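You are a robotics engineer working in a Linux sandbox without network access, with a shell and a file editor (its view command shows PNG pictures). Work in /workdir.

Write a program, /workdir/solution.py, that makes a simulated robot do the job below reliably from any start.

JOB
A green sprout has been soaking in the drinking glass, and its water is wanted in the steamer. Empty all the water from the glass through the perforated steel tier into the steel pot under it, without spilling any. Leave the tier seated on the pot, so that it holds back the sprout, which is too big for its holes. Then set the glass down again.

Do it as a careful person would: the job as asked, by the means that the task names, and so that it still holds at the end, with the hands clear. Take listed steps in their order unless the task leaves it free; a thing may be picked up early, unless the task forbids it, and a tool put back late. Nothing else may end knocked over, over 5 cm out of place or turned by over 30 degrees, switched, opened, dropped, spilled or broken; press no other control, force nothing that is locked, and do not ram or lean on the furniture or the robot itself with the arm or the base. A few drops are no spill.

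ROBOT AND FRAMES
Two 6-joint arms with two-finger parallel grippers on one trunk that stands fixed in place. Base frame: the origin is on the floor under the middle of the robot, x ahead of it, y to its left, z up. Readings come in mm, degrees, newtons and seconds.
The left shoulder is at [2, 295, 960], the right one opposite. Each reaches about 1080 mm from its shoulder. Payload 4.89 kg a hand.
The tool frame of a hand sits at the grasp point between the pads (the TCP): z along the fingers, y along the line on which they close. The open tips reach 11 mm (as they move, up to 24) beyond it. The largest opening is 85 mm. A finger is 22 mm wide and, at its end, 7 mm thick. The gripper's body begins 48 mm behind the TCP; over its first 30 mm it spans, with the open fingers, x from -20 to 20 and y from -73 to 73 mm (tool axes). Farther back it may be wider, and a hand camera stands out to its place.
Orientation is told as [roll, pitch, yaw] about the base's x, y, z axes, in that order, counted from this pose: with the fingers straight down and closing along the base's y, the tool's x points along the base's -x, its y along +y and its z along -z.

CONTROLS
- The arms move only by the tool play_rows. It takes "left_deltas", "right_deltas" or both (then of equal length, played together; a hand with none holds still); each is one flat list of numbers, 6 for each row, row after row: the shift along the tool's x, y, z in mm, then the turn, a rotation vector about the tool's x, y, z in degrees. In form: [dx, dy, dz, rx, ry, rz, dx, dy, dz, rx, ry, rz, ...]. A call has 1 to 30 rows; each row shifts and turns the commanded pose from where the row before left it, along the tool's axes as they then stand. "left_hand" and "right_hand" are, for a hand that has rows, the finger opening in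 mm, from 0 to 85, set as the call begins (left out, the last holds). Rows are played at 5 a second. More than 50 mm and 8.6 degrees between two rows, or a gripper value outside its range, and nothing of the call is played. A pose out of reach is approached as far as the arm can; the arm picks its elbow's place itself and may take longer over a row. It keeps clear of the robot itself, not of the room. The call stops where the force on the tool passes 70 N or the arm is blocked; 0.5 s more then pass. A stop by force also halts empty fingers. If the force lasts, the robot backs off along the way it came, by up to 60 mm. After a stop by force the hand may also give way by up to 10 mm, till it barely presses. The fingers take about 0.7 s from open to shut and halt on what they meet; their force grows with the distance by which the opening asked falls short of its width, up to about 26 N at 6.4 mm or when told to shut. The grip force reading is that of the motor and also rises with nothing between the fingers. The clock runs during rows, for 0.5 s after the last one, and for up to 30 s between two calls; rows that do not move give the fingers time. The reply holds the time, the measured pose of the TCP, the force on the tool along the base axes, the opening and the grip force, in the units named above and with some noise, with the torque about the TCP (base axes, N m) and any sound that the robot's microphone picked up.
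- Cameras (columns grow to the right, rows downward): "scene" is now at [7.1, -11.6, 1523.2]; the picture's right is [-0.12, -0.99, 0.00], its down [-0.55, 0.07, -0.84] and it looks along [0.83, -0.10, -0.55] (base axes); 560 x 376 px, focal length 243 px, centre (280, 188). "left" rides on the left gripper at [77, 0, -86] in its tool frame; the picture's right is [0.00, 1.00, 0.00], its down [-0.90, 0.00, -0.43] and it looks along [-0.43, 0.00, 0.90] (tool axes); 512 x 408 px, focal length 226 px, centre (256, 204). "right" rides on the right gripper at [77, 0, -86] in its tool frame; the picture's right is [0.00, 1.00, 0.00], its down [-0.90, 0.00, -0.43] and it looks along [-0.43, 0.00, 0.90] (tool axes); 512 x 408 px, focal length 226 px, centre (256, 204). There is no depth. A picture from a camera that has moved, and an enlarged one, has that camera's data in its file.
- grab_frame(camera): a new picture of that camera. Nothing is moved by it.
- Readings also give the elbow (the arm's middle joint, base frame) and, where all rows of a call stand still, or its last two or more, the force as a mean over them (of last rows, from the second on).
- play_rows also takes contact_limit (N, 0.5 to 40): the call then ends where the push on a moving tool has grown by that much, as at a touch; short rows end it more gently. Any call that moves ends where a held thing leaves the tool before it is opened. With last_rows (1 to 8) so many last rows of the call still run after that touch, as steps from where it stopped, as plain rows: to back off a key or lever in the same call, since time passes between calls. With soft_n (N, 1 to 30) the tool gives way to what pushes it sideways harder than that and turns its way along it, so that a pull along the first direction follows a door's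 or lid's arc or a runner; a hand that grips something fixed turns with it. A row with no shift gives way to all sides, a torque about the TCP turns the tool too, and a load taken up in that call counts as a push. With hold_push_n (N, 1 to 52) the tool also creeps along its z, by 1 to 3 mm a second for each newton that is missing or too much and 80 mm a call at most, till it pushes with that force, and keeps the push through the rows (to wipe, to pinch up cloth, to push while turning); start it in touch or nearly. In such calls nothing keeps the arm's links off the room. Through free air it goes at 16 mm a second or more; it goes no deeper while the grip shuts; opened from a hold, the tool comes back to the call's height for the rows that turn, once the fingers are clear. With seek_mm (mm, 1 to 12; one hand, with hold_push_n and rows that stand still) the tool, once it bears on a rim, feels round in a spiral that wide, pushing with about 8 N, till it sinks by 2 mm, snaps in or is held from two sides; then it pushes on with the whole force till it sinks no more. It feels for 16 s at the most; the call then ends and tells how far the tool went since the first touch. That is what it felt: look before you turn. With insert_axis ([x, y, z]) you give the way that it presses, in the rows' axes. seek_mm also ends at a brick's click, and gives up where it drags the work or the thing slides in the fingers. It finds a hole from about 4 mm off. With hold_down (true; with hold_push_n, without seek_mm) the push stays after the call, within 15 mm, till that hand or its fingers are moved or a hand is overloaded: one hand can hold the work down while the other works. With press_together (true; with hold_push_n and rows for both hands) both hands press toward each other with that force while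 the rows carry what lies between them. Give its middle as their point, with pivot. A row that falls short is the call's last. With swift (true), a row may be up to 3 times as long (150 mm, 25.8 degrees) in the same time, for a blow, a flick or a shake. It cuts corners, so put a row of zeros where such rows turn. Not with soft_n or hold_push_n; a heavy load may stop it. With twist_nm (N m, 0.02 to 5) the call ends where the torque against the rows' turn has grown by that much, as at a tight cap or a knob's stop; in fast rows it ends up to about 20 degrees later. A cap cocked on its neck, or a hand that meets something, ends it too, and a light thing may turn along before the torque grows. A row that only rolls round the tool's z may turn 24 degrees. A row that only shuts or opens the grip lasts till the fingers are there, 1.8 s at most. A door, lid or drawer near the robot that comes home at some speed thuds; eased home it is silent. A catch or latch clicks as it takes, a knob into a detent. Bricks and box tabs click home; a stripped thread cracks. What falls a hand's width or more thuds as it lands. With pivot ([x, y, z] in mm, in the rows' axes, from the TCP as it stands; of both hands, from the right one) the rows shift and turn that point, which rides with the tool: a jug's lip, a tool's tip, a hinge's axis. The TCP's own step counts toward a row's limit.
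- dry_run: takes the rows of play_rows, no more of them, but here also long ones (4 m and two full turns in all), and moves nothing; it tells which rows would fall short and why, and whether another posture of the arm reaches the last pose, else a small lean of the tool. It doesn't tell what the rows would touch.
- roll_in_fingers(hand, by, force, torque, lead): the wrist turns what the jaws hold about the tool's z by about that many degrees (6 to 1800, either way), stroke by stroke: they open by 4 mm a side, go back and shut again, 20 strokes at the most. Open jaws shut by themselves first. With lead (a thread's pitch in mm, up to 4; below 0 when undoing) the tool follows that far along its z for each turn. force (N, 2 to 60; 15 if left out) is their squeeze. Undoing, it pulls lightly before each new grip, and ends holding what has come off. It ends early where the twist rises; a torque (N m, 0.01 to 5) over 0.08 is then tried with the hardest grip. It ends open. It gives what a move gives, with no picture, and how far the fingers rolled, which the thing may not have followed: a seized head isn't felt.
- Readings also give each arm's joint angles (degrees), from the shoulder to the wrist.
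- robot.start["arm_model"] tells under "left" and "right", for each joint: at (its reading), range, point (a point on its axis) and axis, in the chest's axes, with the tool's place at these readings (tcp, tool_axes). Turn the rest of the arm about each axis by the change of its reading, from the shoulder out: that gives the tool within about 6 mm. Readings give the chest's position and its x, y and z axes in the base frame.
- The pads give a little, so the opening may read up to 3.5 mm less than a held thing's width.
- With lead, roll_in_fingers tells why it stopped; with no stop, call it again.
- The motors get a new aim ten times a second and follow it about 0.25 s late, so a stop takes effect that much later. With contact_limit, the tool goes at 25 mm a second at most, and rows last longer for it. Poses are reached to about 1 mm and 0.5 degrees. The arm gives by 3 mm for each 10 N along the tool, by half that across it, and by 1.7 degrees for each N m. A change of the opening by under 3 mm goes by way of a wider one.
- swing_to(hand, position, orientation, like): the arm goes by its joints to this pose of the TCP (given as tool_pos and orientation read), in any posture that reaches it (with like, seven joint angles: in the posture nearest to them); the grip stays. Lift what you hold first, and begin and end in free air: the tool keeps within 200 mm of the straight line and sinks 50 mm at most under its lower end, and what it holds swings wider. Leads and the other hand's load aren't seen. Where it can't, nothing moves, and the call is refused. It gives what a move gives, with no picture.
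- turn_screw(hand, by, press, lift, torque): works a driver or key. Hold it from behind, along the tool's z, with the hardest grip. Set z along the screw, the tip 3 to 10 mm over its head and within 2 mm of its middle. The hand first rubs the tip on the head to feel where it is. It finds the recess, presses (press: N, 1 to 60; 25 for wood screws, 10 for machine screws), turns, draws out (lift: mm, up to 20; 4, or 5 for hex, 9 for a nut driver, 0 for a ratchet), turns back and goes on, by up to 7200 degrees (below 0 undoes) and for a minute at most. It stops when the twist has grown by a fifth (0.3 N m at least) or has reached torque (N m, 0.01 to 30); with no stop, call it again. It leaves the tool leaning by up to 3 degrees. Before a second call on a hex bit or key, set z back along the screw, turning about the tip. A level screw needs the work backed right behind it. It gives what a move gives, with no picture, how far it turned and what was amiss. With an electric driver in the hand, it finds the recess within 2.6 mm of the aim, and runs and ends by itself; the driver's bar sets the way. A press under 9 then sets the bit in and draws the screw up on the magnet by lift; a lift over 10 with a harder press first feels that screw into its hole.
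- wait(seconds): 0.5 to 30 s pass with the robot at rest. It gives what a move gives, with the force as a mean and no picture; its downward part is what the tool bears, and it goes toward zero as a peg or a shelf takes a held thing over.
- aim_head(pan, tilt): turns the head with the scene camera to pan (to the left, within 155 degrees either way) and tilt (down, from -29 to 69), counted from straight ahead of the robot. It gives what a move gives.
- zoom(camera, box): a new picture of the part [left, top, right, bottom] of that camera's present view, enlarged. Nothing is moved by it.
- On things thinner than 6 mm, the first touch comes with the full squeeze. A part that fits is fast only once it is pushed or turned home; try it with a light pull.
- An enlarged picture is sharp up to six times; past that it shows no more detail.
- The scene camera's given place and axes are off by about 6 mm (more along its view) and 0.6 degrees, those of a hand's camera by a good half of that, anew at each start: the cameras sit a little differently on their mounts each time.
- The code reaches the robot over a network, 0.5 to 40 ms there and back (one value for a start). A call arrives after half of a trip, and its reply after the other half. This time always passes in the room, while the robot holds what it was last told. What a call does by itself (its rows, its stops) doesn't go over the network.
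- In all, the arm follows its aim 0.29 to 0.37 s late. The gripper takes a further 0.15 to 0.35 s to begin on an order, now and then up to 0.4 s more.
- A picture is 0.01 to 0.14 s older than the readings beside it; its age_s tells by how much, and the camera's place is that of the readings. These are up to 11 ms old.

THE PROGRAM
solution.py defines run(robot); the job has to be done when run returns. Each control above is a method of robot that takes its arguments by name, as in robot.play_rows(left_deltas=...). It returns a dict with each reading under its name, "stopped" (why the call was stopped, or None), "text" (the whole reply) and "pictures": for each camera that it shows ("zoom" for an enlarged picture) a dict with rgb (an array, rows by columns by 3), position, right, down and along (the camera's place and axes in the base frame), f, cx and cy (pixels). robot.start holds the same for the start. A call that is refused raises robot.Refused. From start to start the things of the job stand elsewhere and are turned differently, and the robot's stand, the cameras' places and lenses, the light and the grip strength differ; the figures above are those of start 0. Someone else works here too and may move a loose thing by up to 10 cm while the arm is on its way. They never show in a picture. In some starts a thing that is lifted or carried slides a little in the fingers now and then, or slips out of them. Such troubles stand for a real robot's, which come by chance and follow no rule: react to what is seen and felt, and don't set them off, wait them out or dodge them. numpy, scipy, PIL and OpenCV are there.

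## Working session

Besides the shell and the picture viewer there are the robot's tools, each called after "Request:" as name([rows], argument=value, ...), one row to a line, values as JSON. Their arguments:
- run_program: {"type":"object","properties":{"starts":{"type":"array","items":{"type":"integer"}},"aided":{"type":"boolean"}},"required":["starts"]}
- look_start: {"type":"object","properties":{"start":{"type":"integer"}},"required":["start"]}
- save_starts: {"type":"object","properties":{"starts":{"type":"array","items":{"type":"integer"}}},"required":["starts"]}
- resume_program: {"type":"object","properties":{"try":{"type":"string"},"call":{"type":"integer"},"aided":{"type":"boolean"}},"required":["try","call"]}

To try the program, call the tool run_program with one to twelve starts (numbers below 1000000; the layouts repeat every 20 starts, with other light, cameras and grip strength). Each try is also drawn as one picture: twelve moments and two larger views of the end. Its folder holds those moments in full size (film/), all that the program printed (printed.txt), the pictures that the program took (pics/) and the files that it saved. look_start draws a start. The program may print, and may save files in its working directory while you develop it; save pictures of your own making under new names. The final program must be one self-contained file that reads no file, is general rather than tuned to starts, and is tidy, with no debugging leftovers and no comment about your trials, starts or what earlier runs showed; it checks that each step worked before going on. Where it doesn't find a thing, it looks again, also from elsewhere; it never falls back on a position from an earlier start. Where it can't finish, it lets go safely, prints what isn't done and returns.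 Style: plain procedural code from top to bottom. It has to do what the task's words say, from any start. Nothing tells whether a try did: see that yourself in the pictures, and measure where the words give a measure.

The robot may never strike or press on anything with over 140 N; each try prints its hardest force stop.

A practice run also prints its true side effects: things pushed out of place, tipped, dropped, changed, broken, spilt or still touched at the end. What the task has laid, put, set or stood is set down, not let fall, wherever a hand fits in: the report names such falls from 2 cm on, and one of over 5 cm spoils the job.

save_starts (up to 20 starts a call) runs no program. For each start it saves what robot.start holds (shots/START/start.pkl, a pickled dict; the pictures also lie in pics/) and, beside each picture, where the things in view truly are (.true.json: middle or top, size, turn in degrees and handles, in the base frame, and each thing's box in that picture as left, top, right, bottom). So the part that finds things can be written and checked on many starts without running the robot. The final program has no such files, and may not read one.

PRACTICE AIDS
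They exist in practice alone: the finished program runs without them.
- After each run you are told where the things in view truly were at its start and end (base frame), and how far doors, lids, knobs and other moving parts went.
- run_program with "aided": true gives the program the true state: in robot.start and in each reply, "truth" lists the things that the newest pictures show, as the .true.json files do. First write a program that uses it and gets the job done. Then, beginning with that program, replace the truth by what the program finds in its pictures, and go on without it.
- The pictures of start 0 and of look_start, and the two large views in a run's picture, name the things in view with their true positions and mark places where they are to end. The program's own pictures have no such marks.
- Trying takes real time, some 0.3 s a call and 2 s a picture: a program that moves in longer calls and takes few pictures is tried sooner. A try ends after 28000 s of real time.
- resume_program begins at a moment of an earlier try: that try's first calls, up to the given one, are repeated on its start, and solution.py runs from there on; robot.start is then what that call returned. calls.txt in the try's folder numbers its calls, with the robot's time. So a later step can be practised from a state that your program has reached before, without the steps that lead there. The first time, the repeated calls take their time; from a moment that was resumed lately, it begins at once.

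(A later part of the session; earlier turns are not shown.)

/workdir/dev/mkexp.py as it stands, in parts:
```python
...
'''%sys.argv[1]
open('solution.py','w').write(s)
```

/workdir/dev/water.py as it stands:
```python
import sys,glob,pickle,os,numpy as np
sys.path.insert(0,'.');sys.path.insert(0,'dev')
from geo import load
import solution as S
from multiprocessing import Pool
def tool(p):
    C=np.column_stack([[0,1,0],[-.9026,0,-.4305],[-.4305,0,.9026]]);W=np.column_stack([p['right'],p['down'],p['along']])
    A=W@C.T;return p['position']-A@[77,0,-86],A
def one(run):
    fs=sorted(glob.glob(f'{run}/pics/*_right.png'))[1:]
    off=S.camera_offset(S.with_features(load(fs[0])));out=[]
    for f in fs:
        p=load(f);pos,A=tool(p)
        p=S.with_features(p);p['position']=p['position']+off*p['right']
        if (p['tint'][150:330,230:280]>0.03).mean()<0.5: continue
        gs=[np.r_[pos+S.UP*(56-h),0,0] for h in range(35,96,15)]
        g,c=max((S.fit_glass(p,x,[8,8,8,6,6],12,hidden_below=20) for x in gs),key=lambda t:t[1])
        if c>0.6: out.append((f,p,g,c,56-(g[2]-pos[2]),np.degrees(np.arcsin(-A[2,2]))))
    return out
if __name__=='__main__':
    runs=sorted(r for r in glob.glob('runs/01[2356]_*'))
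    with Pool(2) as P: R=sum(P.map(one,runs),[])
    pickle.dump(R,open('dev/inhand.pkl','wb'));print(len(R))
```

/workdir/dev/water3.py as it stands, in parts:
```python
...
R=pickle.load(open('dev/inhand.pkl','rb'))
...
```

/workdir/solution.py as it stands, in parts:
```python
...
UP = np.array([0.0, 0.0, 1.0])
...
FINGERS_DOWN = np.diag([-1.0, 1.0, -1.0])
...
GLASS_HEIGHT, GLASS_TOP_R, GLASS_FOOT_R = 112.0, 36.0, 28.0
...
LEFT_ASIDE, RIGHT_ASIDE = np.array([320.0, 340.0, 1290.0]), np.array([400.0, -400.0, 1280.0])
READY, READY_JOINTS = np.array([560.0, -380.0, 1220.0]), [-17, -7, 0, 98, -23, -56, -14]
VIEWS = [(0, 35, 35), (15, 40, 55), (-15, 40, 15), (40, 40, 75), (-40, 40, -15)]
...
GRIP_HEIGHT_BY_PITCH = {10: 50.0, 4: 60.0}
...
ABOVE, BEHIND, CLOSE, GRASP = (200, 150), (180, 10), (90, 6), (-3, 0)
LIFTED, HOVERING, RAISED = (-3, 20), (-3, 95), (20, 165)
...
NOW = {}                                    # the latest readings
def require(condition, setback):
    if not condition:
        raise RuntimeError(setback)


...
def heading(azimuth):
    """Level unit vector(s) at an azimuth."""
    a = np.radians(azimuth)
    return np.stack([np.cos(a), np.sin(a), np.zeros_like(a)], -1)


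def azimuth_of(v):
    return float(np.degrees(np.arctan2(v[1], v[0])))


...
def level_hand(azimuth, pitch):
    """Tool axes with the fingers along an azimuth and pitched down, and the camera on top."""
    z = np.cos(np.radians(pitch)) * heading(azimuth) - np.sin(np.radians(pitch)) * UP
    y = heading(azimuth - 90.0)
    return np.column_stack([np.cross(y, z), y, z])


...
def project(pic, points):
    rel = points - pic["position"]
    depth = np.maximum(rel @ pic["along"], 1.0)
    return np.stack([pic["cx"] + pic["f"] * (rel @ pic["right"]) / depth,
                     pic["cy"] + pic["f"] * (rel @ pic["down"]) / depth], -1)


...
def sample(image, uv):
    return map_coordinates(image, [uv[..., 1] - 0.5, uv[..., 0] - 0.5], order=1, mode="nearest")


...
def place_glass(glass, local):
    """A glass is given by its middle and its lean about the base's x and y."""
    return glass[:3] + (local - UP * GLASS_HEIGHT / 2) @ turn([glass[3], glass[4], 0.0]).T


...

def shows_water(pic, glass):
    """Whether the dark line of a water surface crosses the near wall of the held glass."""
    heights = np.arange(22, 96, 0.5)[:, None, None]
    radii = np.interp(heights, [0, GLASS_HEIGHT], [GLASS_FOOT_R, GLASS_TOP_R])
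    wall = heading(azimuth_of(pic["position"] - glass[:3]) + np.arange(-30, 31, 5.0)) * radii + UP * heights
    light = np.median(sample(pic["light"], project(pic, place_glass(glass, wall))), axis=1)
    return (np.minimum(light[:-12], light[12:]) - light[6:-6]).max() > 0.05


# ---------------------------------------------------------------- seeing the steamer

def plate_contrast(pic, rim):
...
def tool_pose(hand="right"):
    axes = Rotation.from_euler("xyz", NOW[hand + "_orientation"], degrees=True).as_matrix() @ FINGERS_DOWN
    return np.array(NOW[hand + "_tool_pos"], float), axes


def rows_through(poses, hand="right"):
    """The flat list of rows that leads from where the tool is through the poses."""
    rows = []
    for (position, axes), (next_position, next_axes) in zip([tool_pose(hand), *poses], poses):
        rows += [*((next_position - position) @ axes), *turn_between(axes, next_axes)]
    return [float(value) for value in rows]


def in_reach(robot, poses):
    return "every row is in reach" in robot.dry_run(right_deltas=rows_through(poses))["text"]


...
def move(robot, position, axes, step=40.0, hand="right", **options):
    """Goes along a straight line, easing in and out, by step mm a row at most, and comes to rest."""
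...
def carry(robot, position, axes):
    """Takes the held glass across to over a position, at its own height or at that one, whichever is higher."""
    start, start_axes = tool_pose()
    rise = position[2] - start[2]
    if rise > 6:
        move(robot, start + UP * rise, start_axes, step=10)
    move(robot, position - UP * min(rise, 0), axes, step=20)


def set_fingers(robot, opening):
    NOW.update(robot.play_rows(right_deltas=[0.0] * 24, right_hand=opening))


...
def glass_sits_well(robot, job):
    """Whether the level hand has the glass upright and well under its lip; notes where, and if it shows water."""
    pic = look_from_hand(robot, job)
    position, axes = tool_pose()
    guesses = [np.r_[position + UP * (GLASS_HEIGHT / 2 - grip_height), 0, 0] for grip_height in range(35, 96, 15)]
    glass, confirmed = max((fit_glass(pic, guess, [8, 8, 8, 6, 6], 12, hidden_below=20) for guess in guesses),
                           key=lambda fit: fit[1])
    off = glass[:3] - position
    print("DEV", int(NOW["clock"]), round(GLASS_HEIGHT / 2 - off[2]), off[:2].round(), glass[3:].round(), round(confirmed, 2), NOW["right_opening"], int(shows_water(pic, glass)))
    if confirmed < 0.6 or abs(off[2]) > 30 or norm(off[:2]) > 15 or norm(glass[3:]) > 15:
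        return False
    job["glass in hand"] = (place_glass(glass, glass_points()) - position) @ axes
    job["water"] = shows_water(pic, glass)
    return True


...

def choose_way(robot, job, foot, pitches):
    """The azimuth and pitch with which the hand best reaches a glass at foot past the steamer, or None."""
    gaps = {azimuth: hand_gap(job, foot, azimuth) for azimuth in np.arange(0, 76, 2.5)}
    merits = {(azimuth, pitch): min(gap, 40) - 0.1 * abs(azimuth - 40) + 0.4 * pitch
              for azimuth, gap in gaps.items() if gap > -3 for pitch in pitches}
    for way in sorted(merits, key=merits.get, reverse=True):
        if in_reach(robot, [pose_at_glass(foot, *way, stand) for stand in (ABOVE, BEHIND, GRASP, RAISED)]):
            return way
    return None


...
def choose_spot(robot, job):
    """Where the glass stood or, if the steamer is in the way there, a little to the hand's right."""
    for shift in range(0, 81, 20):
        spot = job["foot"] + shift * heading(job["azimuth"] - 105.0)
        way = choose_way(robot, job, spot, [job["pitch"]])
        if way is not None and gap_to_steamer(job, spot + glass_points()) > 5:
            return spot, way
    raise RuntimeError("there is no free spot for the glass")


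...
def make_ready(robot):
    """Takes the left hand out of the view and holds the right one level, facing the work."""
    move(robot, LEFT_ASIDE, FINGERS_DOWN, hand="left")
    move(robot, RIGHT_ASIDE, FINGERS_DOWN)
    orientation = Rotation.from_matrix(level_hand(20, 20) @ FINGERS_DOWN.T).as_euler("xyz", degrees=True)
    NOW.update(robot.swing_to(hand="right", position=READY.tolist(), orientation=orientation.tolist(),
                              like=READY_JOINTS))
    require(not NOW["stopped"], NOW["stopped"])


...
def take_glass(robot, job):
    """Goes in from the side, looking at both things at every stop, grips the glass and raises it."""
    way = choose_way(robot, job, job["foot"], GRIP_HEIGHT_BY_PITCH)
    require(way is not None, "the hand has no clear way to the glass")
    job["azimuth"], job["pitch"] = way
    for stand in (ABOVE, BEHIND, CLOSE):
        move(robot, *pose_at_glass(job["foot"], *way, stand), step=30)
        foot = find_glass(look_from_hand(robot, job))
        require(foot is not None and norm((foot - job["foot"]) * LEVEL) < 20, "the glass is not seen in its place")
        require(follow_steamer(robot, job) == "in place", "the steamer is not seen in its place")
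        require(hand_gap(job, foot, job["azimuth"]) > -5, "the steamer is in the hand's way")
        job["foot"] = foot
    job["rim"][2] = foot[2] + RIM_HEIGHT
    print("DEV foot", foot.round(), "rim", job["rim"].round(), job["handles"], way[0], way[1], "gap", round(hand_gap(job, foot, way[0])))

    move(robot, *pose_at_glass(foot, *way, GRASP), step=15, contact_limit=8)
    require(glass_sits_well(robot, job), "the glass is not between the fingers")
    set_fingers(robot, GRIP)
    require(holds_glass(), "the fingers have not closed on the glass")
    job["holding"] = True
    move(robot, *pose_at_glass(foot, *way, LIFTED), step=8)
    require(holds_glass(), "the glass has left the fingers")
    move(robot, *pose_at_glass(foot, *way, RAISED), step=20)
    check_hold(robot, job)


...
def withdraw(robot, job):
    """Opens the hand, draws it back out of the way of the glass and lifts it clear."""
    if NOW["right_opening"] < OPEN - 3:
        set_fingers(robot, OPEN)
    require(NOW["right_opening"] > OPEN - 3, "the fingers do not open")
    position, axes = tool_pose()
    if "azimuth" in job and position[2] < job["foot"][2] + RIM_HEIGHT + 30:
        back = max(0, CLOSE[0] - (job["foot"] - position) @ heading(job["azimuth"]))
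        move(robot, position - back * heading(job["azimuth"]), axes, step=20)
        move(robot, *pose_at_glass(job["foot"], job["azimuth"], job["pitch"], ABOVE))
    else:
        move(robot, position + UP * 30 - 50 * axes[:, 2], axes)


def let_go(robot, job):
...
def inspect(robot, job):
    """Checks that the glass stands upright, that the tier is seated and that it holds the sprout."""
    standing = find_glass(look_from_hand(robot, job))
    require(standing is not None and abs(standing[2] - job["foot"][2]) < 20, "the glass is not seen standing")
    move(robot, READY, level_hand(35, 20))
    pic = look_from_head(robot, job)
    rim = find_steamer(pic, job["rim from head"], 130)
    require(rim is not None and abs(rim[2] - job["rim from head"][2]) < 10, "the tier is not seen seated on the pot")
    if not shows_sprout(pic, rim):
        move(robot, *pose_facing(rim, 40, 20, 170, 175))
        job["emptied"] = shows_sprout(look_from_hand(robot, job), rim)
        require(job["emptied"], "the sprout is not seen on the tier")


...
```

```bash
cd /workdir && python3 - <<'E'
s=open('solution.py').read()
i=s.index("def shows_water");j=s.index("# ---------------------------------------------------------------- seeing the steamer")
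s=s[:i]+'''def shows_water(pic, glass):
    """Whether the dark ring of a water surface runs along the near or far wall of the held glass."""
    heights = np.arange(22, 92, 0.5)[:, None, None]
    radii = np.interp(heights, [0, GLASS_HEIGHT], [GLASS_FOOT_R, GLASS_TOP_R])
    near = heading(azimuth_of(pic["position"] - glass[:3]) + np.arange(-45, 46, 5.0))
    rings = [np.vstack([near, -near]) * (radii - inset) + UP * heights for inset in (0, 2, 4)]
    outer, middle, inner = (sample(pic["light"], project(pic, place_glass(glass, ring))) for ring in rings)
    return np.percentile(np.minimum(outer, inner) - middle, 70, axis=1).max() > 0.035


'''+s[j:]
s=''.join(l for l in s.splitlines(True) if 'print("DEV' not in l)
open('solution.py','w').write(s)
E
cp solution.py dev/sol_v5.py
python3 - <<'E'
src=open('/workdir/dev/water3.py').read().split('def score')[0]
import os;os.chdir('/workdir');exec(src)
w=np.array([shows_water(p,g) for f,p,g,c,h,pi in R]);print(len(w),'wrong:',[(R[k][0],round(R[k][4])) for k in np.nonzero(w!=lab)[0]])
E
cat >> solution.py <<'E'


_n = {"survey": 0}
_survey, _take, _pour = survey, take_glass, pour
def _shift(job, d):
    job["rim"] = job["rim"] + d; job["rim from head"] = job["rim from head"] + d
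def survey(robot, job):
    _survey(robot, job); _n["survey"] += 1
    if _n["survey"] == 1: job["foot"] = job["foot"] + [-70, -50, 0]
    if _n["survey"] == 2: _shift(job, np.array([-40.0, 80, 0]))
def take_glass(robot, job):
    _take(robot, job); print("rim", job["rim"].round()); _shift(job, np.array([-70.0, 65, 0]))
def pour(robot, job, azimuth):
    print("rim", job["rim"].round(), "water", job["water"]); _pour(robot, job, azimuth); _shift(job, np.array([-30.0, 60, 0]))
E
```

```text
144 wrong: [('runs/013_start105/pics/033_right.png', 89)]
```

Request:
run_program(starts=[0,4,7])

```text
start 0: the program ran to its end; ended at 125 s after 82 calls; force stops 0; side effects: none; picture: runs/017_start0/film.png
truly, at the start (base frame, mm): glass middle [940.0, -148.0, 965.0], turned -135.0 degrees; steamer pot middle [750.0, 2.0, 955.0], turned -155.0 degrees; lower steamer tier middle [750.0, 2.0, 1019.0], turned -155.0 degrees
truly, at the end (base frame, mm): glass middle [939.0, -148.0, 965.0], turned -135.0 degrees; steamer pot middle [750.0, 2.0, 955.0], turned -155.0 degrees; lower steamer tier middle [750.0, 2.0, 1019.0], turned -155.0 degrees
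truly, parts that move: left fryer dial turns from 0 (shut) to 210 (open) degrees: 0 at the start, 0 to 0 on the way, 0 at the end; left fryer drawer slides from 0 (shut) to 210 (open) mm: 0 at the start, 0 to 0 on the way, 0 at the end; pan drawer slides from 0 (shut) to 390 (open) mm: 0 at the start, 0 to 0 on the way, 0 at the end; baking drawer slides from 0 (shut) to 390 (open) mm: 0 at the start, 0 to 0 on the way, 0 at the end; right fryer drawer slides from 0 (shut) to 210 (open) mm: 0 at the start, 0 to 0 on the way, 0 at the end; twin fryer wall switch turns from -9 (shut) to 9 (open) degrees: 9 at the start, 9 to 9 on the way, 9 at the end; red cooker switch turns from -9 (shut) to 9 (open) degrees: 9 at the start, 9 to 9 on the way, 9 at the end
Setback: the glass is not seen in its place
Setback: the steamer is not seen in its place
rim [ 749.    5. 1048.]
rim [ 749.    6. 1048.] water True
The glass is empty and stands on the worktop; the seated tier holds the sprout.

start 4: the program ran to its end; ended at 24 s after 27 calls; force stops 0; side effects: none; picture: runs/017_start4/film.png
truly, at the start (base frame, mm): glass middle [905.0, -113.0, 965.0], turned -135.0 degrees; steamer pot middle [737.0, 11.0, 955.0], turned -50.0 degrees; lower steamer tier middle [737.0, 11.0, 1019.0], turned -50.0 degrees
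truly, at the end (base frame, mm): glass middle [905.0, -113.0, 965.0], turned -135.0 degrees; steamer pot middle [737.0, 11.0, 955.0], turned -50.0 degrees; lower steamer tier middle [737.0, 11.0, 1019.0], turned -50.0 degrees; left fryer dial middle [1063.0, -135.0, 1138.0], turned to 0.0 degrees (shut 0.0, open 210.0)
truly, parts that move: left fryer dial turns from 0 (shut) to 210 (open) degrees: 0 at the start, 0 to 0 on the way, 0 at the end
Setback: the glass is not seen in its place
Setback: the hand fell short of its pose
Setback: the hand fell short of its pose
Setback: the hand fell short of its pose
Not done: the glass has not been emptied into the steamer.

start 7: the program ran to its end; ended at 129 s after 82 calls; force stops 0; side effects: none; picture: runs/017_start7/film.png
truly, at the start (base frame, mm): glass middle [905.0, -42.0, 965.0], turned -135.0 degrees; steamer pot middle [757.0, 102.0, 955.0], turned 59.0 degrees; lower steamer tier middle [757.0, 102.0, 1019.0], turned 59.0 degrees
truly, at the end (base frame, mm): glass middle [907.0, -40.0, 965.0], turned -132.0 degrees; steamer pot middle [757.0, 102.0, 955.0], turned 59.0 degrees; lower steamer tier middle [757.0, 102.0, 1019.0], turned 59.0 degrees
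truly, parts that move: left fryer dial turns from 0 (shut) to 210 (open) degrees: 0 at the start, 0 to 0 on the way, 0 at the end; left fryer drawer slides from 0 (shut) to 210 (open) mm: 0 at the start, 0 to 0 on the way, 0 at the end; pan drawer slides from 0 (shut) to 390 (open) mm: 0 at the start, 0 to 0 on the way, 0 at the end; baking drawer slides from 0 (shut) to 390 (open) mm: 0 at the start, 0 to 0 on the way, 0 at the end; right fryer drawer slides from 0 (shut) to 210 (open) mm: 0 at the start, 0 to 0 on the way, 0 at the end; twin fryer wall switch turns from -9 (shut) to 9 (open) degrees: 9 at the start, 9 to 9 on the way, 9 at the end; red cooker switch turns from -9 (shut) to 9 (open) degrees: 9 at the start, 9 to 9 on the way, 9 at the end
Setback: the glass is not seen in its place
Setback: the steamer is not seen in its place
rim [ 760.  105. 1045.]
rim [ 762.  105. 1045.] water True
The glass is empty and stands on the worktop; the seated tier holds the sprout.
```

```bash
cd /workdir && cat runs/017_start4/calls.txt | tail -14; cp solution.py dev/sol_v5fake.py; cp dev/sol_v5.py solution.py; cat >> solution.py <<'E'


def run(robot):
    NOW.update(robot.start)
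    NOW.update(robot.wait(seconds=0.5))
    print({k: v for k, v in NOW.items() if k.startswith("right")})
    position, axes = tool_pose()
    for name, p, a in [("back", position + UP * 30 - 50 * axes[:, 2], axes), ("up", position + UP * 60, axes), ("ready", READY, level_hand(35, 20))]:
        print(name, robot.dry_run(right_deltas=rows_through([(p, a)]))["text"][:500])
    print(robot.start["arm_model"]["right"] if "arm_model" in robot.start else None)
E
cat dev/kin.py | head -50
```

```text
14 17.9 s dry_run
15 17.9 s dry_run
16 17.9 s dry_run
17 17.9 s dry_run
18 17.9 s dry_run
19 17.9 s dry_run
20 17.9 s dry_run
21 17.9 s dry_run
22 17.9 s dry_run
23 21.5 s play_rows
24 21.5 s grab_frame
25 22.5 s play_rows
26 23.5 s play_rows
27 24.4 s play_rows
import numpy as np, pickle
from scipy.spatial.transform import Rotation as Rot
from scipy.optimize import least_squares
S=pickle.load(open('/workdir/shots/0/start.pkl','rb'))
R0=np.diag([-1.,1,-1])
def ori2R(o): return Rot.from_euler('xyz',o,degrees=True).as_matrix()@R0
def R2ori(R): return Rot.from_matrix(R@R0.T).as_euler('xyz',degrees=True)
def fk(hand,q,S=S):
    m=S['arm_model'][hand]
    R=np.eye(3);t=np.zeros(3);pts=[]
    for a,p,q0,qq in zip(m['axis'],m['point'],m['at'],q):
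        a=np.array(a);p=np.array(p)
        pts.append(R@p+t+[0,0,960])
        if np.linalg.norm(a)<.5: continue
        Rj=Rot.from_rotvec(a/np.linalg.norm(a)*np.radians(qq-q0)).as_matrix()
        t=t+R@(p-Rj@p);R=R@Rj
    return R@np.array(m['tcp'])+t+[0,0,960], R@np.array(m['tool_axes']).T, pts
def ik(hand,p,R,q0):
    idx=[0,1,3,4,5,6]
    def f(x):
        q=np.zeros(7);q[idx]=x
        pp,RR,_=fk(hand,q)
        return np.r_[pp-p,200*Rot.from_matrix(RR@R.T).as_rotvec()]
    r=least_squares(f,np.array(q0,float)[idx])
    q=np.zeros(7);q[idx]=r.x
    return q,np.linalg.norm(r.fun)
def side(az,down=0):
    a,d=np.radians([az,down])
    z=np.array([np.cos(a)*np.cos(d),np.sin(a)*np.cos(d),-np.sin(d)])
    y=np.array([np.sin(a),-np.cos(a),0]);x=np.cross(y,z)
    return np.c_[x,y,z]
if __name__=='__main__':
    np.set_printoptions(precision=0,suppress=True)
    print(side(0),R2ori(side(0,20)))
    for az in (-20,0,20,45):
      for dn in (0,20):
        for p in ([940,-148,965],[780,-30,1120],[600,100,1120],[600,-300,1200]):
            q,e=ik('right',np.array(p),side(az,dn),[15,30,0,80,20,-90,0])
            print(az,dn,p,q,round(e,1),[x for x in fk('right',q)[2][3:6]])
```

Request:
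resume_program(try="017_start4", call=24)

```text
start 4: the program ran to its end; ended at 23 s after 4 calls; force stops 0; side effects: none; picture: runs/018_start4/film.png
truly, at the start (base frame, mm): glass middle [905.0, -113.0, 965.0], turned -135.0 degrees; steamer pot middle [737.0, 11.0, 955.0], turned -50.0 degrees; lower steamer tier middle [737.0, 11.0, 1019.0], turned -50.0 degrees
truly, at the end (base frame, mm): glass middle [905.0, -113.0, 965.0], turned -135.0 degrees; steamer pot middle [737.0, 11.0, 955.0], turned -50.0 degrees; lower steamer tier middle [737.0, 11.0, 1019.0], turned -50.0 degrees; left fryer dial middle [1063.0, -135.0, 1138.0], turned to 0.0 degrees (shut 0.0, open 210.0)
truly, parts that move: left fryer dial turns from 0 (shut) to 210 (open) degrees: 0 at the start, 0 to 0 on the way, 0 at the end
{'right_tool_pos': [732.7, -342.5, 1118.6], 'right_orientation': [-0.4, 79.9, -118.5], 'right_force': [0.5, -0.3, -0.1], 'right_wrist_torque': [0.04, 0.01, -0.01], 'right_opening': 85.2, 'right_grasp_force': 0.1, 'right_joint angles': [-26.8, 41.5, 0.0, 64.0, -67.2, -10.2, -82.4], 'right_elbow': [316.2, -540.6, 1278.3], 'right_mean force': [-0.06, 0.02, 0.22]}
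back right hand would fall short: row 1 (row 1: joint 4 at its end (1 is at the shoulder); short by 65.0 mm and 1.0 degrees; another posture of the arm reaches the last pose)
up right hand would fall short: row 1 (row 1: joint 4 at its end (1 is at the shoulder); short by 51.0 mm and 1.0 degrees; another posture of the arm reaches the last pose)
ready every row is in reach
{'at': [23.1, -11.27, 0.0, 80.15, 68.96, 89.92, 23.09], 'range': [[-170.0, 170.0], [-95.0, 112.0], [0.0, 0.0], [2.0, 164.0], [-66.0, 273.0], [-170.0, 170.0], [-175.0, 175.0]], 'point': [[60.0, -420.0, 0.0], [5.9, -293.1, 0.0], [5.9, -293.1, 0.0], [-19.2, -446.2, 416.8], [317.2, -302.7, 558.0], [267.4, -185.9, 558.0], [359.4, -146.4, 458.2]], 'axis': [[0.0, 0.0, 1.0], [-0.3924, 0.9198, 0.0], [0.0, 0.0, 0.0], [-0.3924, 0.9198, 0.0], [0.3924, -0.9198, 0.0], [-0.9198, -0.3924, -0.0014], [0.0008, 0.0018, -1.0]], 'slides': [False, False, False, False, False, False, False], 'tcp': [359.5, -146.2, 316.1], 'tool_axes': [[-1.0, -0.0002, -0.0008], [-0.0002, 1.0, 0.0018], [0.0008, 0.0018, -1.0]]}
```

```bash
cd /workdir && cp dev/sol_v5.py solution.py && python3 - <<'E'
s=open('solution.py').read()
def rep(a,b):
    global s
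    assert s.count(a)==1,(s.count(a),a)
    s=s.replace(a,b)
rep('''        move(robot, start + UP * rise, start_axes, step=10)
''','''        move(robot, start + UP * rise, axes, step=15)
''')
rep('''    start, start_axes = tool_pose()
    rise = position[2] - start[2]
''','''    start = tool_pose()[0]
    rise = position[2] - start[2]
''')
rep('''def set_fingers(robot, opening):''','''def swing_to_ready(robot):
    orientation = Rotation.from_matrix(level_hand(35, 20) @ FINGERS_DOWN.T).as_euler("xyz", degrees=True)
    NOW.update(robot.swing_to(hand="right", position=READY.tolist(), orientation=orientation.tolist(),
                              like=READY_JOINTS))
    require(not NOW["stopped"], NOW["stopped"])


def return_to_ready(robot):
    """Brings the empty hand back from free air, along a straight line if the arm can follow one."""
    if in_reach(robot, [(READY, level_hand(35, 20))]):
        move(robot, READY, level_hand(35, 20))
    else:
        swing_to_ready(robot)


def set_fingers(robot, opening):''')
rep('''    orientation = Rotation.from_matrix(level_hand(20, 20) @ FINGERS_DOWN.T).as_euler("xyz", degrees=True)
    NOW.update(robot.swing_to(hand="right", position=READY.tolist(), orientation=orientation.tolist(),
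                              like=READY_JOINTS))
    require(not NOW["stopped"], NOW["stopped"])
''','''    swing_to_ready(robot)
''')
s=s.replace("level_hand(35, 20) @ FINGERS_DOWN.T","level_hand(20, 20) @ FINGERS_DOWN.T")
s=s.replace('''    if in_reach(robot, [(READY, level_hand(35, 20))]):
        move(robot, READY, level_hand(35, 20))
''','''    if in_reach(robot, [(READY, level_hand(20, 20))]):
        move(robot, READY, level_hand(20, 20))
''')
rep('''def choose_way(robot, job, foot, pitches):
    """The azimuth and pitch with which the hand best reaches a glass at foot past the steamer, or None."""''',
'''def choose_way(robot, job, foot, pitches, stands):
    """The azimuth and pitch with which the hand best passes the steamer and reaches the stands, or None."""''')
rep("for stand in (ABOVE, BEHIND, GRASP, RAISED)]):","for stand in stands]):")
rep('''    for shift in range(0, 81, 20):
        spot = job["foot"] + shift * heading(job["azimuth"] - 105.0)
        way = choose_way(robot, job, spot, [job["pitch"]])
''','''    height = max(RAISED[1], tool_pose()[0][2] - job["foot"][2] - GRIP_HEIGHT_BY_PITCH[job["pitch"]])
    for shift in range(0, 81, 20):
        spot = job["foot"] + shift * heading(job["azimuth"] - 105.0)
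        way = choose_way(robot, job, spot, [job["pitch"]], [(RAISED[0], height), GRASP, BEHIND, ABOVE])
''')
rep('''choose_way(robot, job, job["foot"], GRIP_HEIGHT_BY_PITCH)''','''choose_way(robot, job, job["foot"], GRIP_HEIGHT_BY_PITCH, [ABOVE, BEHIND, GRASP, RAISED])''')
rep('''    else:
        move(robot, position + UP * 30 - 50 * axes[:, 2], axes)
''','''    else:
        if in_reach(robot, [(position + UP * 40, axes)]):
            move(robot, position + UP * 40, axes)
        return_to_ready(robot)
''')
rep('''    move(robot, READY, level_hand(35, 20))
    pic = look_from_head''','''    return_to_ready(robot)
    pic = look_from_head''')
rep('''    """Opens the hand, draws it back out of the way of the glass and lifts it clear."""''','''    """Opens the hand and takes it clear: back from round the glass first, if it is down at the glass."""''')
open('solution.py','w').write(s)
E
cp solution.py dev/sol_v6.py; sed -n '/^def carry(/,/^def holds_glass/p' solution.py; sed -n '/^_n = /,$p' dev/sol_v5fake.py > dev/fake_tail.py; (echo; echo; cat dev/fake_tail.py) >> solution.py; python3 -c "import solution"
```

```text
def carry(robot, position, axes):
    """Takes the held glass across to over a position, at its own height or at that one, whichever is higher."""
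    start = tool_pose()[0]
    rise = position[2] - start[2]
    if rise > 6:
        move(robot, start + UP * rise, axes, step=15)
    move(robot, position - UP * min(rise, 0), axes, step=20)


def swing_to_ready(robot):
    orientation = Rotation.from_matrix(level_hand(20, 20) @ FINGERS_DOWN.T).as_euler("xyz", degrees=True)
    NOW.update(robot.swing_to(hand="right", position=READY.tolist(), orientation=orientation.tolist(),
                              like=READY_JOINTS))
    require(not NOW["stopped"], NOW["stopped"])


def return_to_ready(robot):
    """Brings the empty hand back from free air, along a straight line if the arm can follow one."""
    if in_reach(robot, [(READY, level_hand(20, 20))]):
        move(robot, READY, level_hand(20, 20))
    else:
        swing_to_ready(robot)


def set_fingers(robot, opening):
    NOW.update(robot.play_rows(right_deltas=[0.0] * 24, right_hand=opening))


def holds_glass():
```

Request:
run_program(starts=[4,104,15,2])

```text
start 4: the program ran to its end; ended at 133 s after 106 calls; force stops 0; side effects: none; picture: runs/019_start4/film.png
truly, at the start (base frame, mm): glass middle [905.0, -113.0, 965.0], turned -135.0 degrees; steamer pot middle [737.0, 11.0, 955.0], turned -50.0 degrees; lower steamer tier middle [737.0, 11.0, 1019.0], turned -50.0 degrees
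truly, at the end (base frame, mm): glass middle [906.0, -110.0, 965.0], turned -132.0 degrees; steamer pot middle [737.0, 11.0, 955.0], turned -50.0 degrees; lower steamer tier middle [737.0, 11.0, 1019.0], turned -50.0 degrees
truly, parts that move: left fryer dial turns from 0 (shut) to 210 (open) degrees: 0 at the start, 0 to 0 on the way, 0 at the end; left fryer drawer slides from 0 (shut) to 210 (open) mm: 0 at the start, 0 to 0 on the way, 0 at the end; right fryer dial turns from 0 (shut) to 210 (open) degrees: 0 at the start, 0 to 0 on the way, 0 at the end; pan drawer slides from 0 (shut) to 390 (open) mm: 0 at the start, 0 to 0 on the way, 0 at the end; baking drawer slides from 0 (shut) to 390 (open) mm: 0 at the start, 0 to 0 on the way, 0 at the end; right fryer drawer slides from 0 (shut) to 210 (open) mm: 0 at the start, 0 to 0 on the way, 0 at the end; twin fryer wall switch turns from -9 (shut) to 9 (open) degrees: 9 at the start, 9 to 9 on the way, 9 at the end; red cooker switch turns from -9 (shut) to 9 (open) degrees: 9 at the start, 9 to 9 on the way, 9 at the end
Setback: the glass is not seen in its place
Setback: the steamer is not seen in its place
rim [ 736.   11. 1050.]
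rim [ 737.   11. 1050.] water True
The glass is empty and stands on the worktop; the seated tier holds the sprout.

start 104: the program ran to its end; ended at 133 s after 109 calls; force stops 0; side effects: none; picture: runs/019_start104/film.png
truly, at the start (base frame, mm): glass middle [905.0, -113.0, 965.0], turned -135.0 degrees; steamer pot middle [737.0, 11.0, 955.0], turned -50.0 degrees; lower steamer tier middle [737.0, 11.0, 1019.0], turned -50.0 degrees
truly, at the end (base frame, mm): glass middle [904.0, -110.0, 965.0], turned -121.0 degrees; steamer pot middle [737.0, 11.0, 955.0], turned -50.0 degrees; lower steamer tier middle [737.0, 11.0, 1019.0], turned -50.0 degrees
truly, parts that move: left fryer dial turns from 0 (shut) to 210 (open) degrees: 0 at the start, 0 to 0 on the way, 0 at the end; left fryer drawer slides from 0 (shut) to 210 (open) mm: 0 at the start, 0 to 0 on the way, 0 at the end; pan drawer slides from 0 (shut) to 390 (open) mm: 0 at the start, 0 to 0 on the way, 0 at the end; right fryer dial turns from 0 (shut) to 210 (open) degrees: 0 at the start, 0 to 0 on the way, 0 at the end; baking drawer slides from 0 (shut) to 390 (open) mm: 0 at the start, 0 to 0 on the way, 0 at the end; right fryer drawer slides from 0 (shut) to 210 (open) mm: 0 at the start, 0 to 0 on the way, 0 at the end; twin fryer wall switch turns from -9 (shut) to 9 (open) degrees: 9 at the start, 9 to 9 on the way, 9 at the end; red cooker switch turns from -9 (shut) to 9 (open) degrees: 9 at the start, 9 to 9 on the way, 9 at the end
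Setback: the glass is not seen in its place
Setback: the steamer is not seen in its place
rim [ 736.   18. 1046.]
rim [ 738.   18. 1046.] water True
The glass is empty and stands on the worktop; the seated tier holds the sprout.

start 15: the program ran to its end; ended at 131 s after 90 calls; force stops 0; side effects: none; picture: runs/019_start15/film.png
truly, at the start (base frame, mm): glass middle [940.0, -148.0, 965.0], turned -135.0 degrees; steamer pot middle [796.0, 102.0, 955.0], turned -17.0 degrees; lower steamer tier middle [796.0, 102.0, 1019.0], turned -17.0 degrees
truly, at the end (base frame, mm): glass middle [940.0, -148.0, 965.0], turned -140.0 degrees; steamer pot middle [796.0, 102.0, 955.0], turned -17.0 degrees; lower steamer tier middle [796.0, 102.0, 1019.0], turned -17.0 degrees
truly, parts that move: left fryer dial turns from 0 (shut) to 210 (open) degrees: 0 at the start, 0 to 0 on the way, 0 at the end; left fryer drawer slides from 0 (shut) to 210 (open) mm: 0 at the start, 0 to 0 on the way, 0 at the end; pan drawer slides from 0 (shut) to 390 (open) mm: 0 at the start, 0 to 0 on the way, 0 at the end; baking drawer slides from 0 (shut) to 390 (open) mm: 0 at the start, 0 to 0 on the way, 0 at the end; right fryer drawer slides from 0 (shut) to 210 (open) mm: 0 at the start, 0 to 0 on the way, 0 at the end; twin fryer wall switch turns from -9 (shut) to 9 (open) degrees: 9 at the start, 9 to 9 on the way, 9 at the end; red cooker switch turns from -9 (shut) to 9 (open) degrees: 9 at the start, 9 to 9 on the way, 9 at the end
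Setback: the glass is not seen in its place
Setback: the steamer is not seen in its place
rim [ 792.  101. 1046.]
rim [ 793.  101. 1046.] water True
The glass is empty and stands on the worktop; the seated tier holds the sprout.

start 2: the program ran to its end; ended at 189 s after 124 calls; force stops 0; side effects: none; picture: runs/019_start2/film.png
truly, at the start (base frame, mm): glass middle [940.0, -148.0, 965.0], turned -135.0 degrees; steamer pot middle [657.0, 46.0, 955.0], turned 143.0 degrees; lower steamer tier middle [657.0, 46.0, 1019.0], turned 143.0 degrees
truly, at the end (base frame, mm): glass middle [946.0, -150.0, 965.0], turned -140.0 degrees; steamer pot middle [657.0, 46.0, 955.0], turned 143.0 degrees; lower steamer tier middle [657.0, 46.0, 1019.0], turned 143.0 degrees
truly, parts that move: left fryer dial turns from 0 (shut) to 210 (open) degrees: 0 at the start, 0 to 0 on the way, 0 at the end; left fryer drawer slides from 0 (shut) to 210 (open) mm: 0 at the start, 0 to 0 on the way, 0 at the end; pan drawer slides from 0 (shut) to 390 (open) mm: 0 at the start, 0 to 0 on the way, 0 at the end; baking drawer slides from 0 (shut) to 390 (open) mm: 0 at the start, 0 to 0 on the way, 0 at the end; right fryer drawer slides from 0 (shut) to 210 (open) mm: 0 at the start, 0 to 0 on the way, 0 at the end; twin fryer wall switch turns from -9 (shut) to 9 (open) degrees: 9 at the start, 9 to 9 on the way, 9 at the end; red cooker switch turns from -9 (shut) to 9 (open) degrees: 9 at the start, 9 to 9 on the way, 9 at the end
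Setback: the glass is not seen in its place
Setback: the steamer is not seen in its place
Setback: the glass has slid too far in the fingers
rim [ 661.   48. 1044.]
rim [ 661.   48. 1044.] water True
The glass is empty and stands on the worktop; the seated tier holds the sprout.
```

```bash
cd /workdir && cp dev/sol_v6.py solution.py && cat > dev/holds.py <<'E'
import sys,numpy as np
sys.path.insert(0,'dev');sys.path.insert(0,'.')
import water, solution as S
from multiprocessing import Pool
def line(run):
    return run[5:]+' | '+' | '.join('%s h%.0f l%.0f c%.2f w%d'%(f[-13:-10],h,np.linalg.norm(g[3:]),c,S.shows_water(p,g)) for f,p,g,c,h,pi in water.one(run))
if __name__=='__main__':
    with Pool(2) as P: print('\n'.join(P.map(line,sys.argv[1:])))
E
python3 dev/holds.py runs/019_* runs/017_start0 runs/017_start7
```

```text
019_start104 | 079 h51 l1 c1.00 w1 | 084 h73 l1 c0.96 w1 | 090 h74 l1 c0.92 w1 | 101 h73 l2 c0.96 w0
019_start15 | 064 h49 l1 c0.78 w1 | 069 h69 l1 c0.99 w1 | 075 h68 l5 c0.84 w1 | 085 h68 l5 c0.83 w0
019_start2 | 065 h51 l1 c1.00 w1 | 070 h96 l1 c0.78 w0 | 105 h52 l0 c0.99 w1 | 110 h70 l2 c0.94 w1 | 116 h70 l1 c0.95 w1 | 125 h70 l1 c0.98 w0
019_start4 | 077 h51 l0 c0.83 w1 | 082 h50 l1 c1.00 w1 | 086 h50 l1 c0.98 w1 | 097 h50 l0 c1.00 w0
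017_start0 | 057 h51 l1 c1.00 w1 | 062 h51 l1 c0.95 w1 | 067 h51 l1 c0.99 w1 | 077 h51 l1 c0.99 w0
017_start7 | 057 h51 l0 c0.98 w1 | 062 h52 l1 c0.98 w1 | 066 h52 l0 c1.00 w1 | 077 h52 l0 c1.00 w0
```

View /workdir/runs/019_start2/film.png

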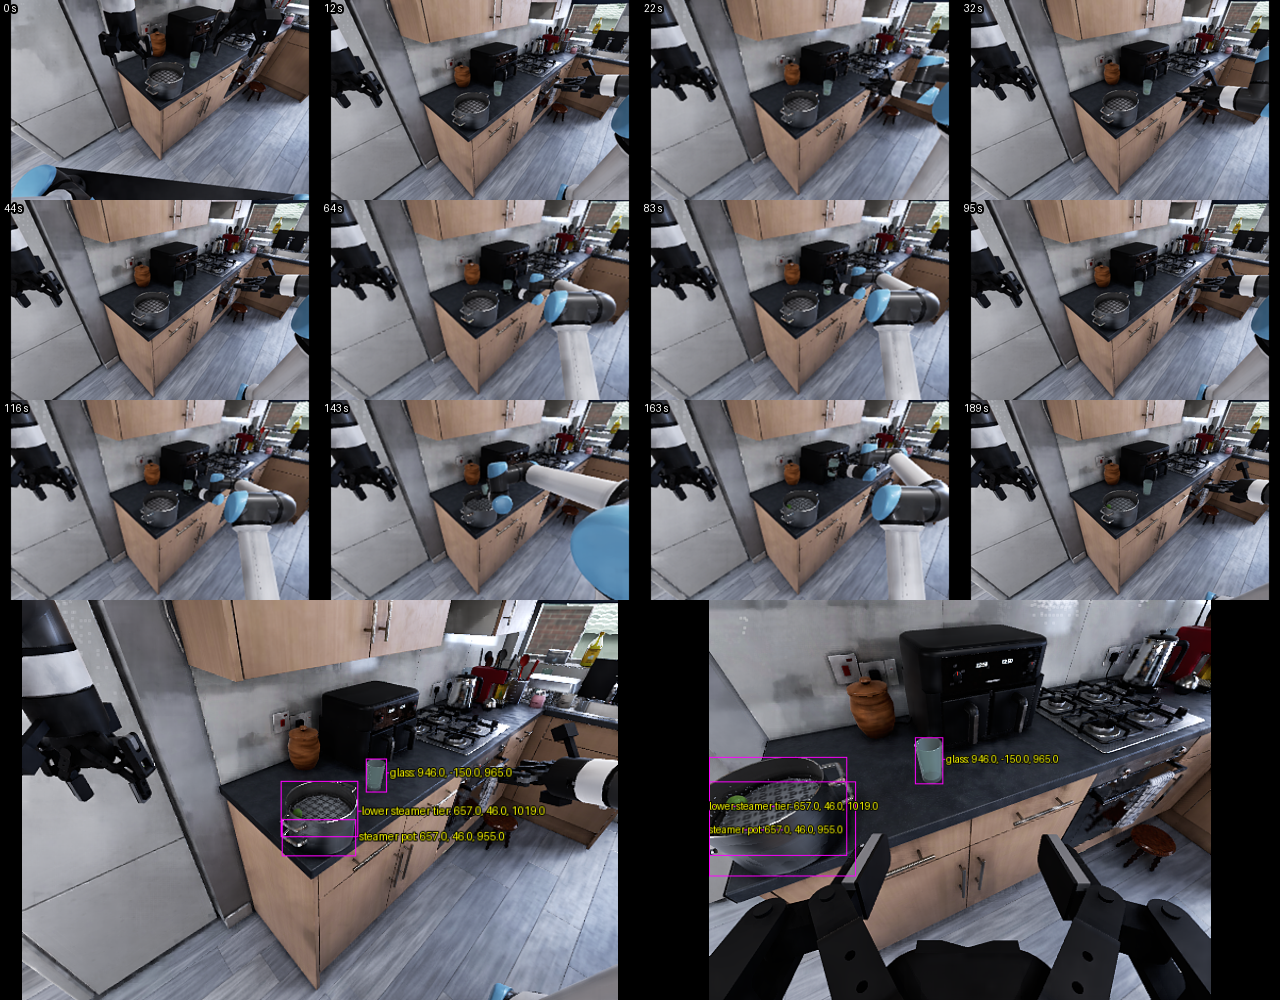

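```bash
cd /workdir && python3 - <<'E'
s=open('solution.py').read()
def rep(a,b):
    global s
    assert s.count(a)==1,(s.count(a),a)
    s=s.replace(a,b)
s=s.replace("level_hand(20, 20)","level_hand(*READY_FACING)")
rep("READY, READY_JOINTS = np.array([560.0, -380.0, 1220.0]), [-17, -7, 0, 98, -23, -56, -14]",
    "READY, READY_FACING, READY_JOINTS = np.array([560.0, -380.0, 1220.0]), (20, 20), [-17, -7, 0, 98, -23, -56, -14]")
rep('''"""Takes the held glass across to over a position, at its own height or at that one, whichever is higher."""''',
    '''"""Carries the glass level to a position or to straight above it, rising first if it is higher."""''')
open('solution.py','w').write(s)
E
python3 -c "import solution"; python3 -m pyflakes solution.py 2>&1 | head; grep -n "DEV\|open(\|truth\|_n\[" solution.py; awk 'length>120' solution.py; cp solution.py dev/sol_v7.py; sed -n '/^# -* the steps/,$p' solution.py | sed -n '40,200p'
```

```text
python3.13: No module named pyflakes
        if job["rim from head"] is None:
            continue
        if job["handles"] is None:
            job["handles"] = find_handles(pic, job["rim from head"])
        return
    raise RuntimeError("an upright glass and the steamer are not both to be seen")


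def take_glass(robot, job):
    """Goes in from the side, looking at both things at every stop, grips the glass and raises it."""
    way = choose_way(robot, job, job["foot"], GRIP_HEIGHT_BY_PITCH, [ABOVE, BEHIND, GRASP, RAISED])
    require(way is not None, "the hand has no clear way to the glass")
    job["azimuth"], job["pitch"] = way
    for stand in (ABOVE, BEHIND, CLOSE):
        move(robot, *pose_at_glass(job["foot"], *way, stand), step=30)
        foot = find_glass(look_from_hand(robot, job))
        require(foot is not None and norm((foot - job["foot"]) * LEVEL) < 20, "the glass is not seen in its place")
        require(follow_steamer(robot, job) == "in place", "the steamer is not seen in its place")
        require(hand_gap(job, foot, job["azimuth"]) > -5, "the steamer is in the hand's way")
        job["foot"] = foot
    job["rim"][2] = foot[2] + RIM_HEIGHT

    move(robot, *pose_at_glass(foot, *way, GRASP), step=15, contact_limit=8)
    require(glass_sits_well(robot, job), "the glass is not between the fingers")
    set_fingers(robot, GRIP)
    require(holds_glass(), "the fingers have not closed on the glass")
    job["holding"] = True
    move(robot, *pose_at_glass(foot, *way, LIFTED), step=8)
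    require(holds_glass(), "the glass has left the fingers")
    move(robot, *pose_at_glass(foot, *way, RAISED), step=20)
    check_hold(robot, job)


def carry_over_tier(robot, job):
    """Brings the upright glass over the steamer, wherever that now stands; gives the hand's azimuth."""
    require(follow_steamer(robot, job) != "unseen", "the steamer is not seen")
    for _ in range(4):
        azimuth = choose_pouring_azimuth(robot, job)
        carry(robot, *pouring_poses(job, azimuth, [0])[0])
        check_hold(robot, job)
        if follow_steamer(robot, job) == "in place":
            return azimuth
    raise RuntimeError("the steamer is not seen under the glass")


def pour(robot, job, azimuth):
    """Tips the glass slowly till it is well past level, lets it drain and rights it again."""
    try:
        play(robot, pouring_poses(job, azimuth, TILTS_TO_BRIM))
        play(robot, pouring_poses(job, azimuth, TILTS_POURING))
        NOW.update(robot.wait(seconds=3))
    finally:
        if holds_glass():
            tilt = norm(turn_between(level_hand(azimuth, job["pitch"]), tool_pose()[1]))
            play(robot, pouring_poses(job, azimuth, [*np.arange(tilt - 3, 0, -5.0), 0, 0]))
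    check_hold(robot, job)
    require(not job["water"], "there is still water in the glass")
    job["emptied"] = True


def lower_till_it_bears(robot, lowest):
    """Feels its way down, and takes a touch for the worktop once it comes twice at the same height."""
    touches = []
    for _ in range(8):
        position, axes = tool_pose()
        descent = [(position - UP * depth, axes) for depth in np.arange(2, min(61, position[2] - lowest), 2.0)]
        require(descent, "the glass does not meet the worktop")
        NOW.update(robot.play_rows(right_deltas=rows_through(descent), contact_limit=3))
        require(holds_glass(), "the glass has left the fingers")
        if NOW["stopped"]:
            touches.append(NOW["right_tool_pos"][2])
            if len(touches) > 1 and touches[-2] - touches[-1] < 2:
                return
    raise RuntimeError("the glass does not come to rest on the worktop")


def set_down(robot, job):
    """Carries the glass to a free spot and stands it there, however low it may hang in the fingers."""
    position, axes = tool_pose()
    if gap_to_steamer(job, position[None]) < 0 and not glass_sits_well(robot, job):
        move(robot, position + UP * 70, axes, step=20)
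    for _ in range(3):
        spot, way = choose_spot(robot, job)
        carry(robot, *pose_at_glass(spot, *way, RAISED))
        if follow_steamer(robot, job) != "moved":
            break
    job.update({"foot": spot, "azimuth": way[0]})
    move(robot, *pose_at_glass(spot, *way, HOVERING), step=20)
    lower_till_it_bears(robot, spot[2] + 15)
    job["holding"] = False
    set_fingers(robot, OPEN)


def withdraw(robot, job):
    """Opens the hand and takes it clear: back from round the glass first, if it is down at the glass."""
    if NOW["right_opening"] < OPEN - 3:
        set_fingers(robot, OPEN)
    require(NOW["right_opening"] > OPEN - 3, "the fingers do not open")
    position, axes = tool_pose()
    if "azimuth" in job and position[2] < job["foot"][2] + RIM_HEIGHT + 30:
        back = max(0, CLOSE[0] - (job["foot"] - position) @ heading(job["azimuth"]))
        move(robot, position - back * heading(job["azimuth"]), axes, step=20)
        move(robot, *pose_at_glass(job["foot"], job["azimuth"], job["pitch"], ABOVE))
    else:
        if in_reach(robot, [(position + UP * 40, axes)]):
            move(robot, position + UP * 40, axes)
        return_to_ready(robot)


def let_go(robot, job):
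    """Sets the glass down if it is held and takes the empty hand away."""
    if job["holding"] and not holds_glass():
        job.update({"holding": False, "slipped": True})
    if job["holding"]:
        set_down(robot, job)
    withdraw(robot, job)


def inspect(robot, job):
    """Checks that the glass stands upright, that the tier is seated and that it holds the sprout."""
    standing = find_glass(look_from_hand(robot, job))
    require(standing is not None and abs(standing[2] - job["foot"][2]) < 20, "the glass is not seen standing")
    return_to_ready(robot)
    pic = look_from_head(robot, job)
    rim = find_steamer(pic, job["rim from head"], 130)
    require(rim is not None and abs(rim[2] - job["rim from head"][2]) < 10, "the tier is not seen seated on the pot")
    if not shows_sprout(pic, rim):
        move(robot, *pose_facing(rim, 40, 20, 170, 175))
        job["emptied"] = shows_sprout(look_from_hand(robot, job), rim)
        require(job["emptied"], "the sprout is not seen on the tier")


def attempt(step, robot, *arguments):
    """Runs a step and tells whether it worked."""
    try:
        step(robot, *arguments)
    except (RuntimeError, robot.Refused) as setback:
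        print(f"Setback: {setback}")
        return False
    return True


def whole_job(robot, job):
    survey(robot, job)
    if not job["emptied"]:
        take_glass(robot, job)
        pour(robot, job, carry_over_tier(robot, job))
        let_go(robot, job)
    inspect(robot, job)


def run(robot):
    NOW.update(robot.start)
    job = {"holding": False, "emptied": False, "slipped": False}
    done = False
    if attempt(make_ready, robot):
        for _ in range(ATTEMPTS):
            done = attempt(whole_job, robot, job)
            if done or not any(attempt(let_go, robot, job) for _ in range(3)):
                break
    if job["slipped"]:
```

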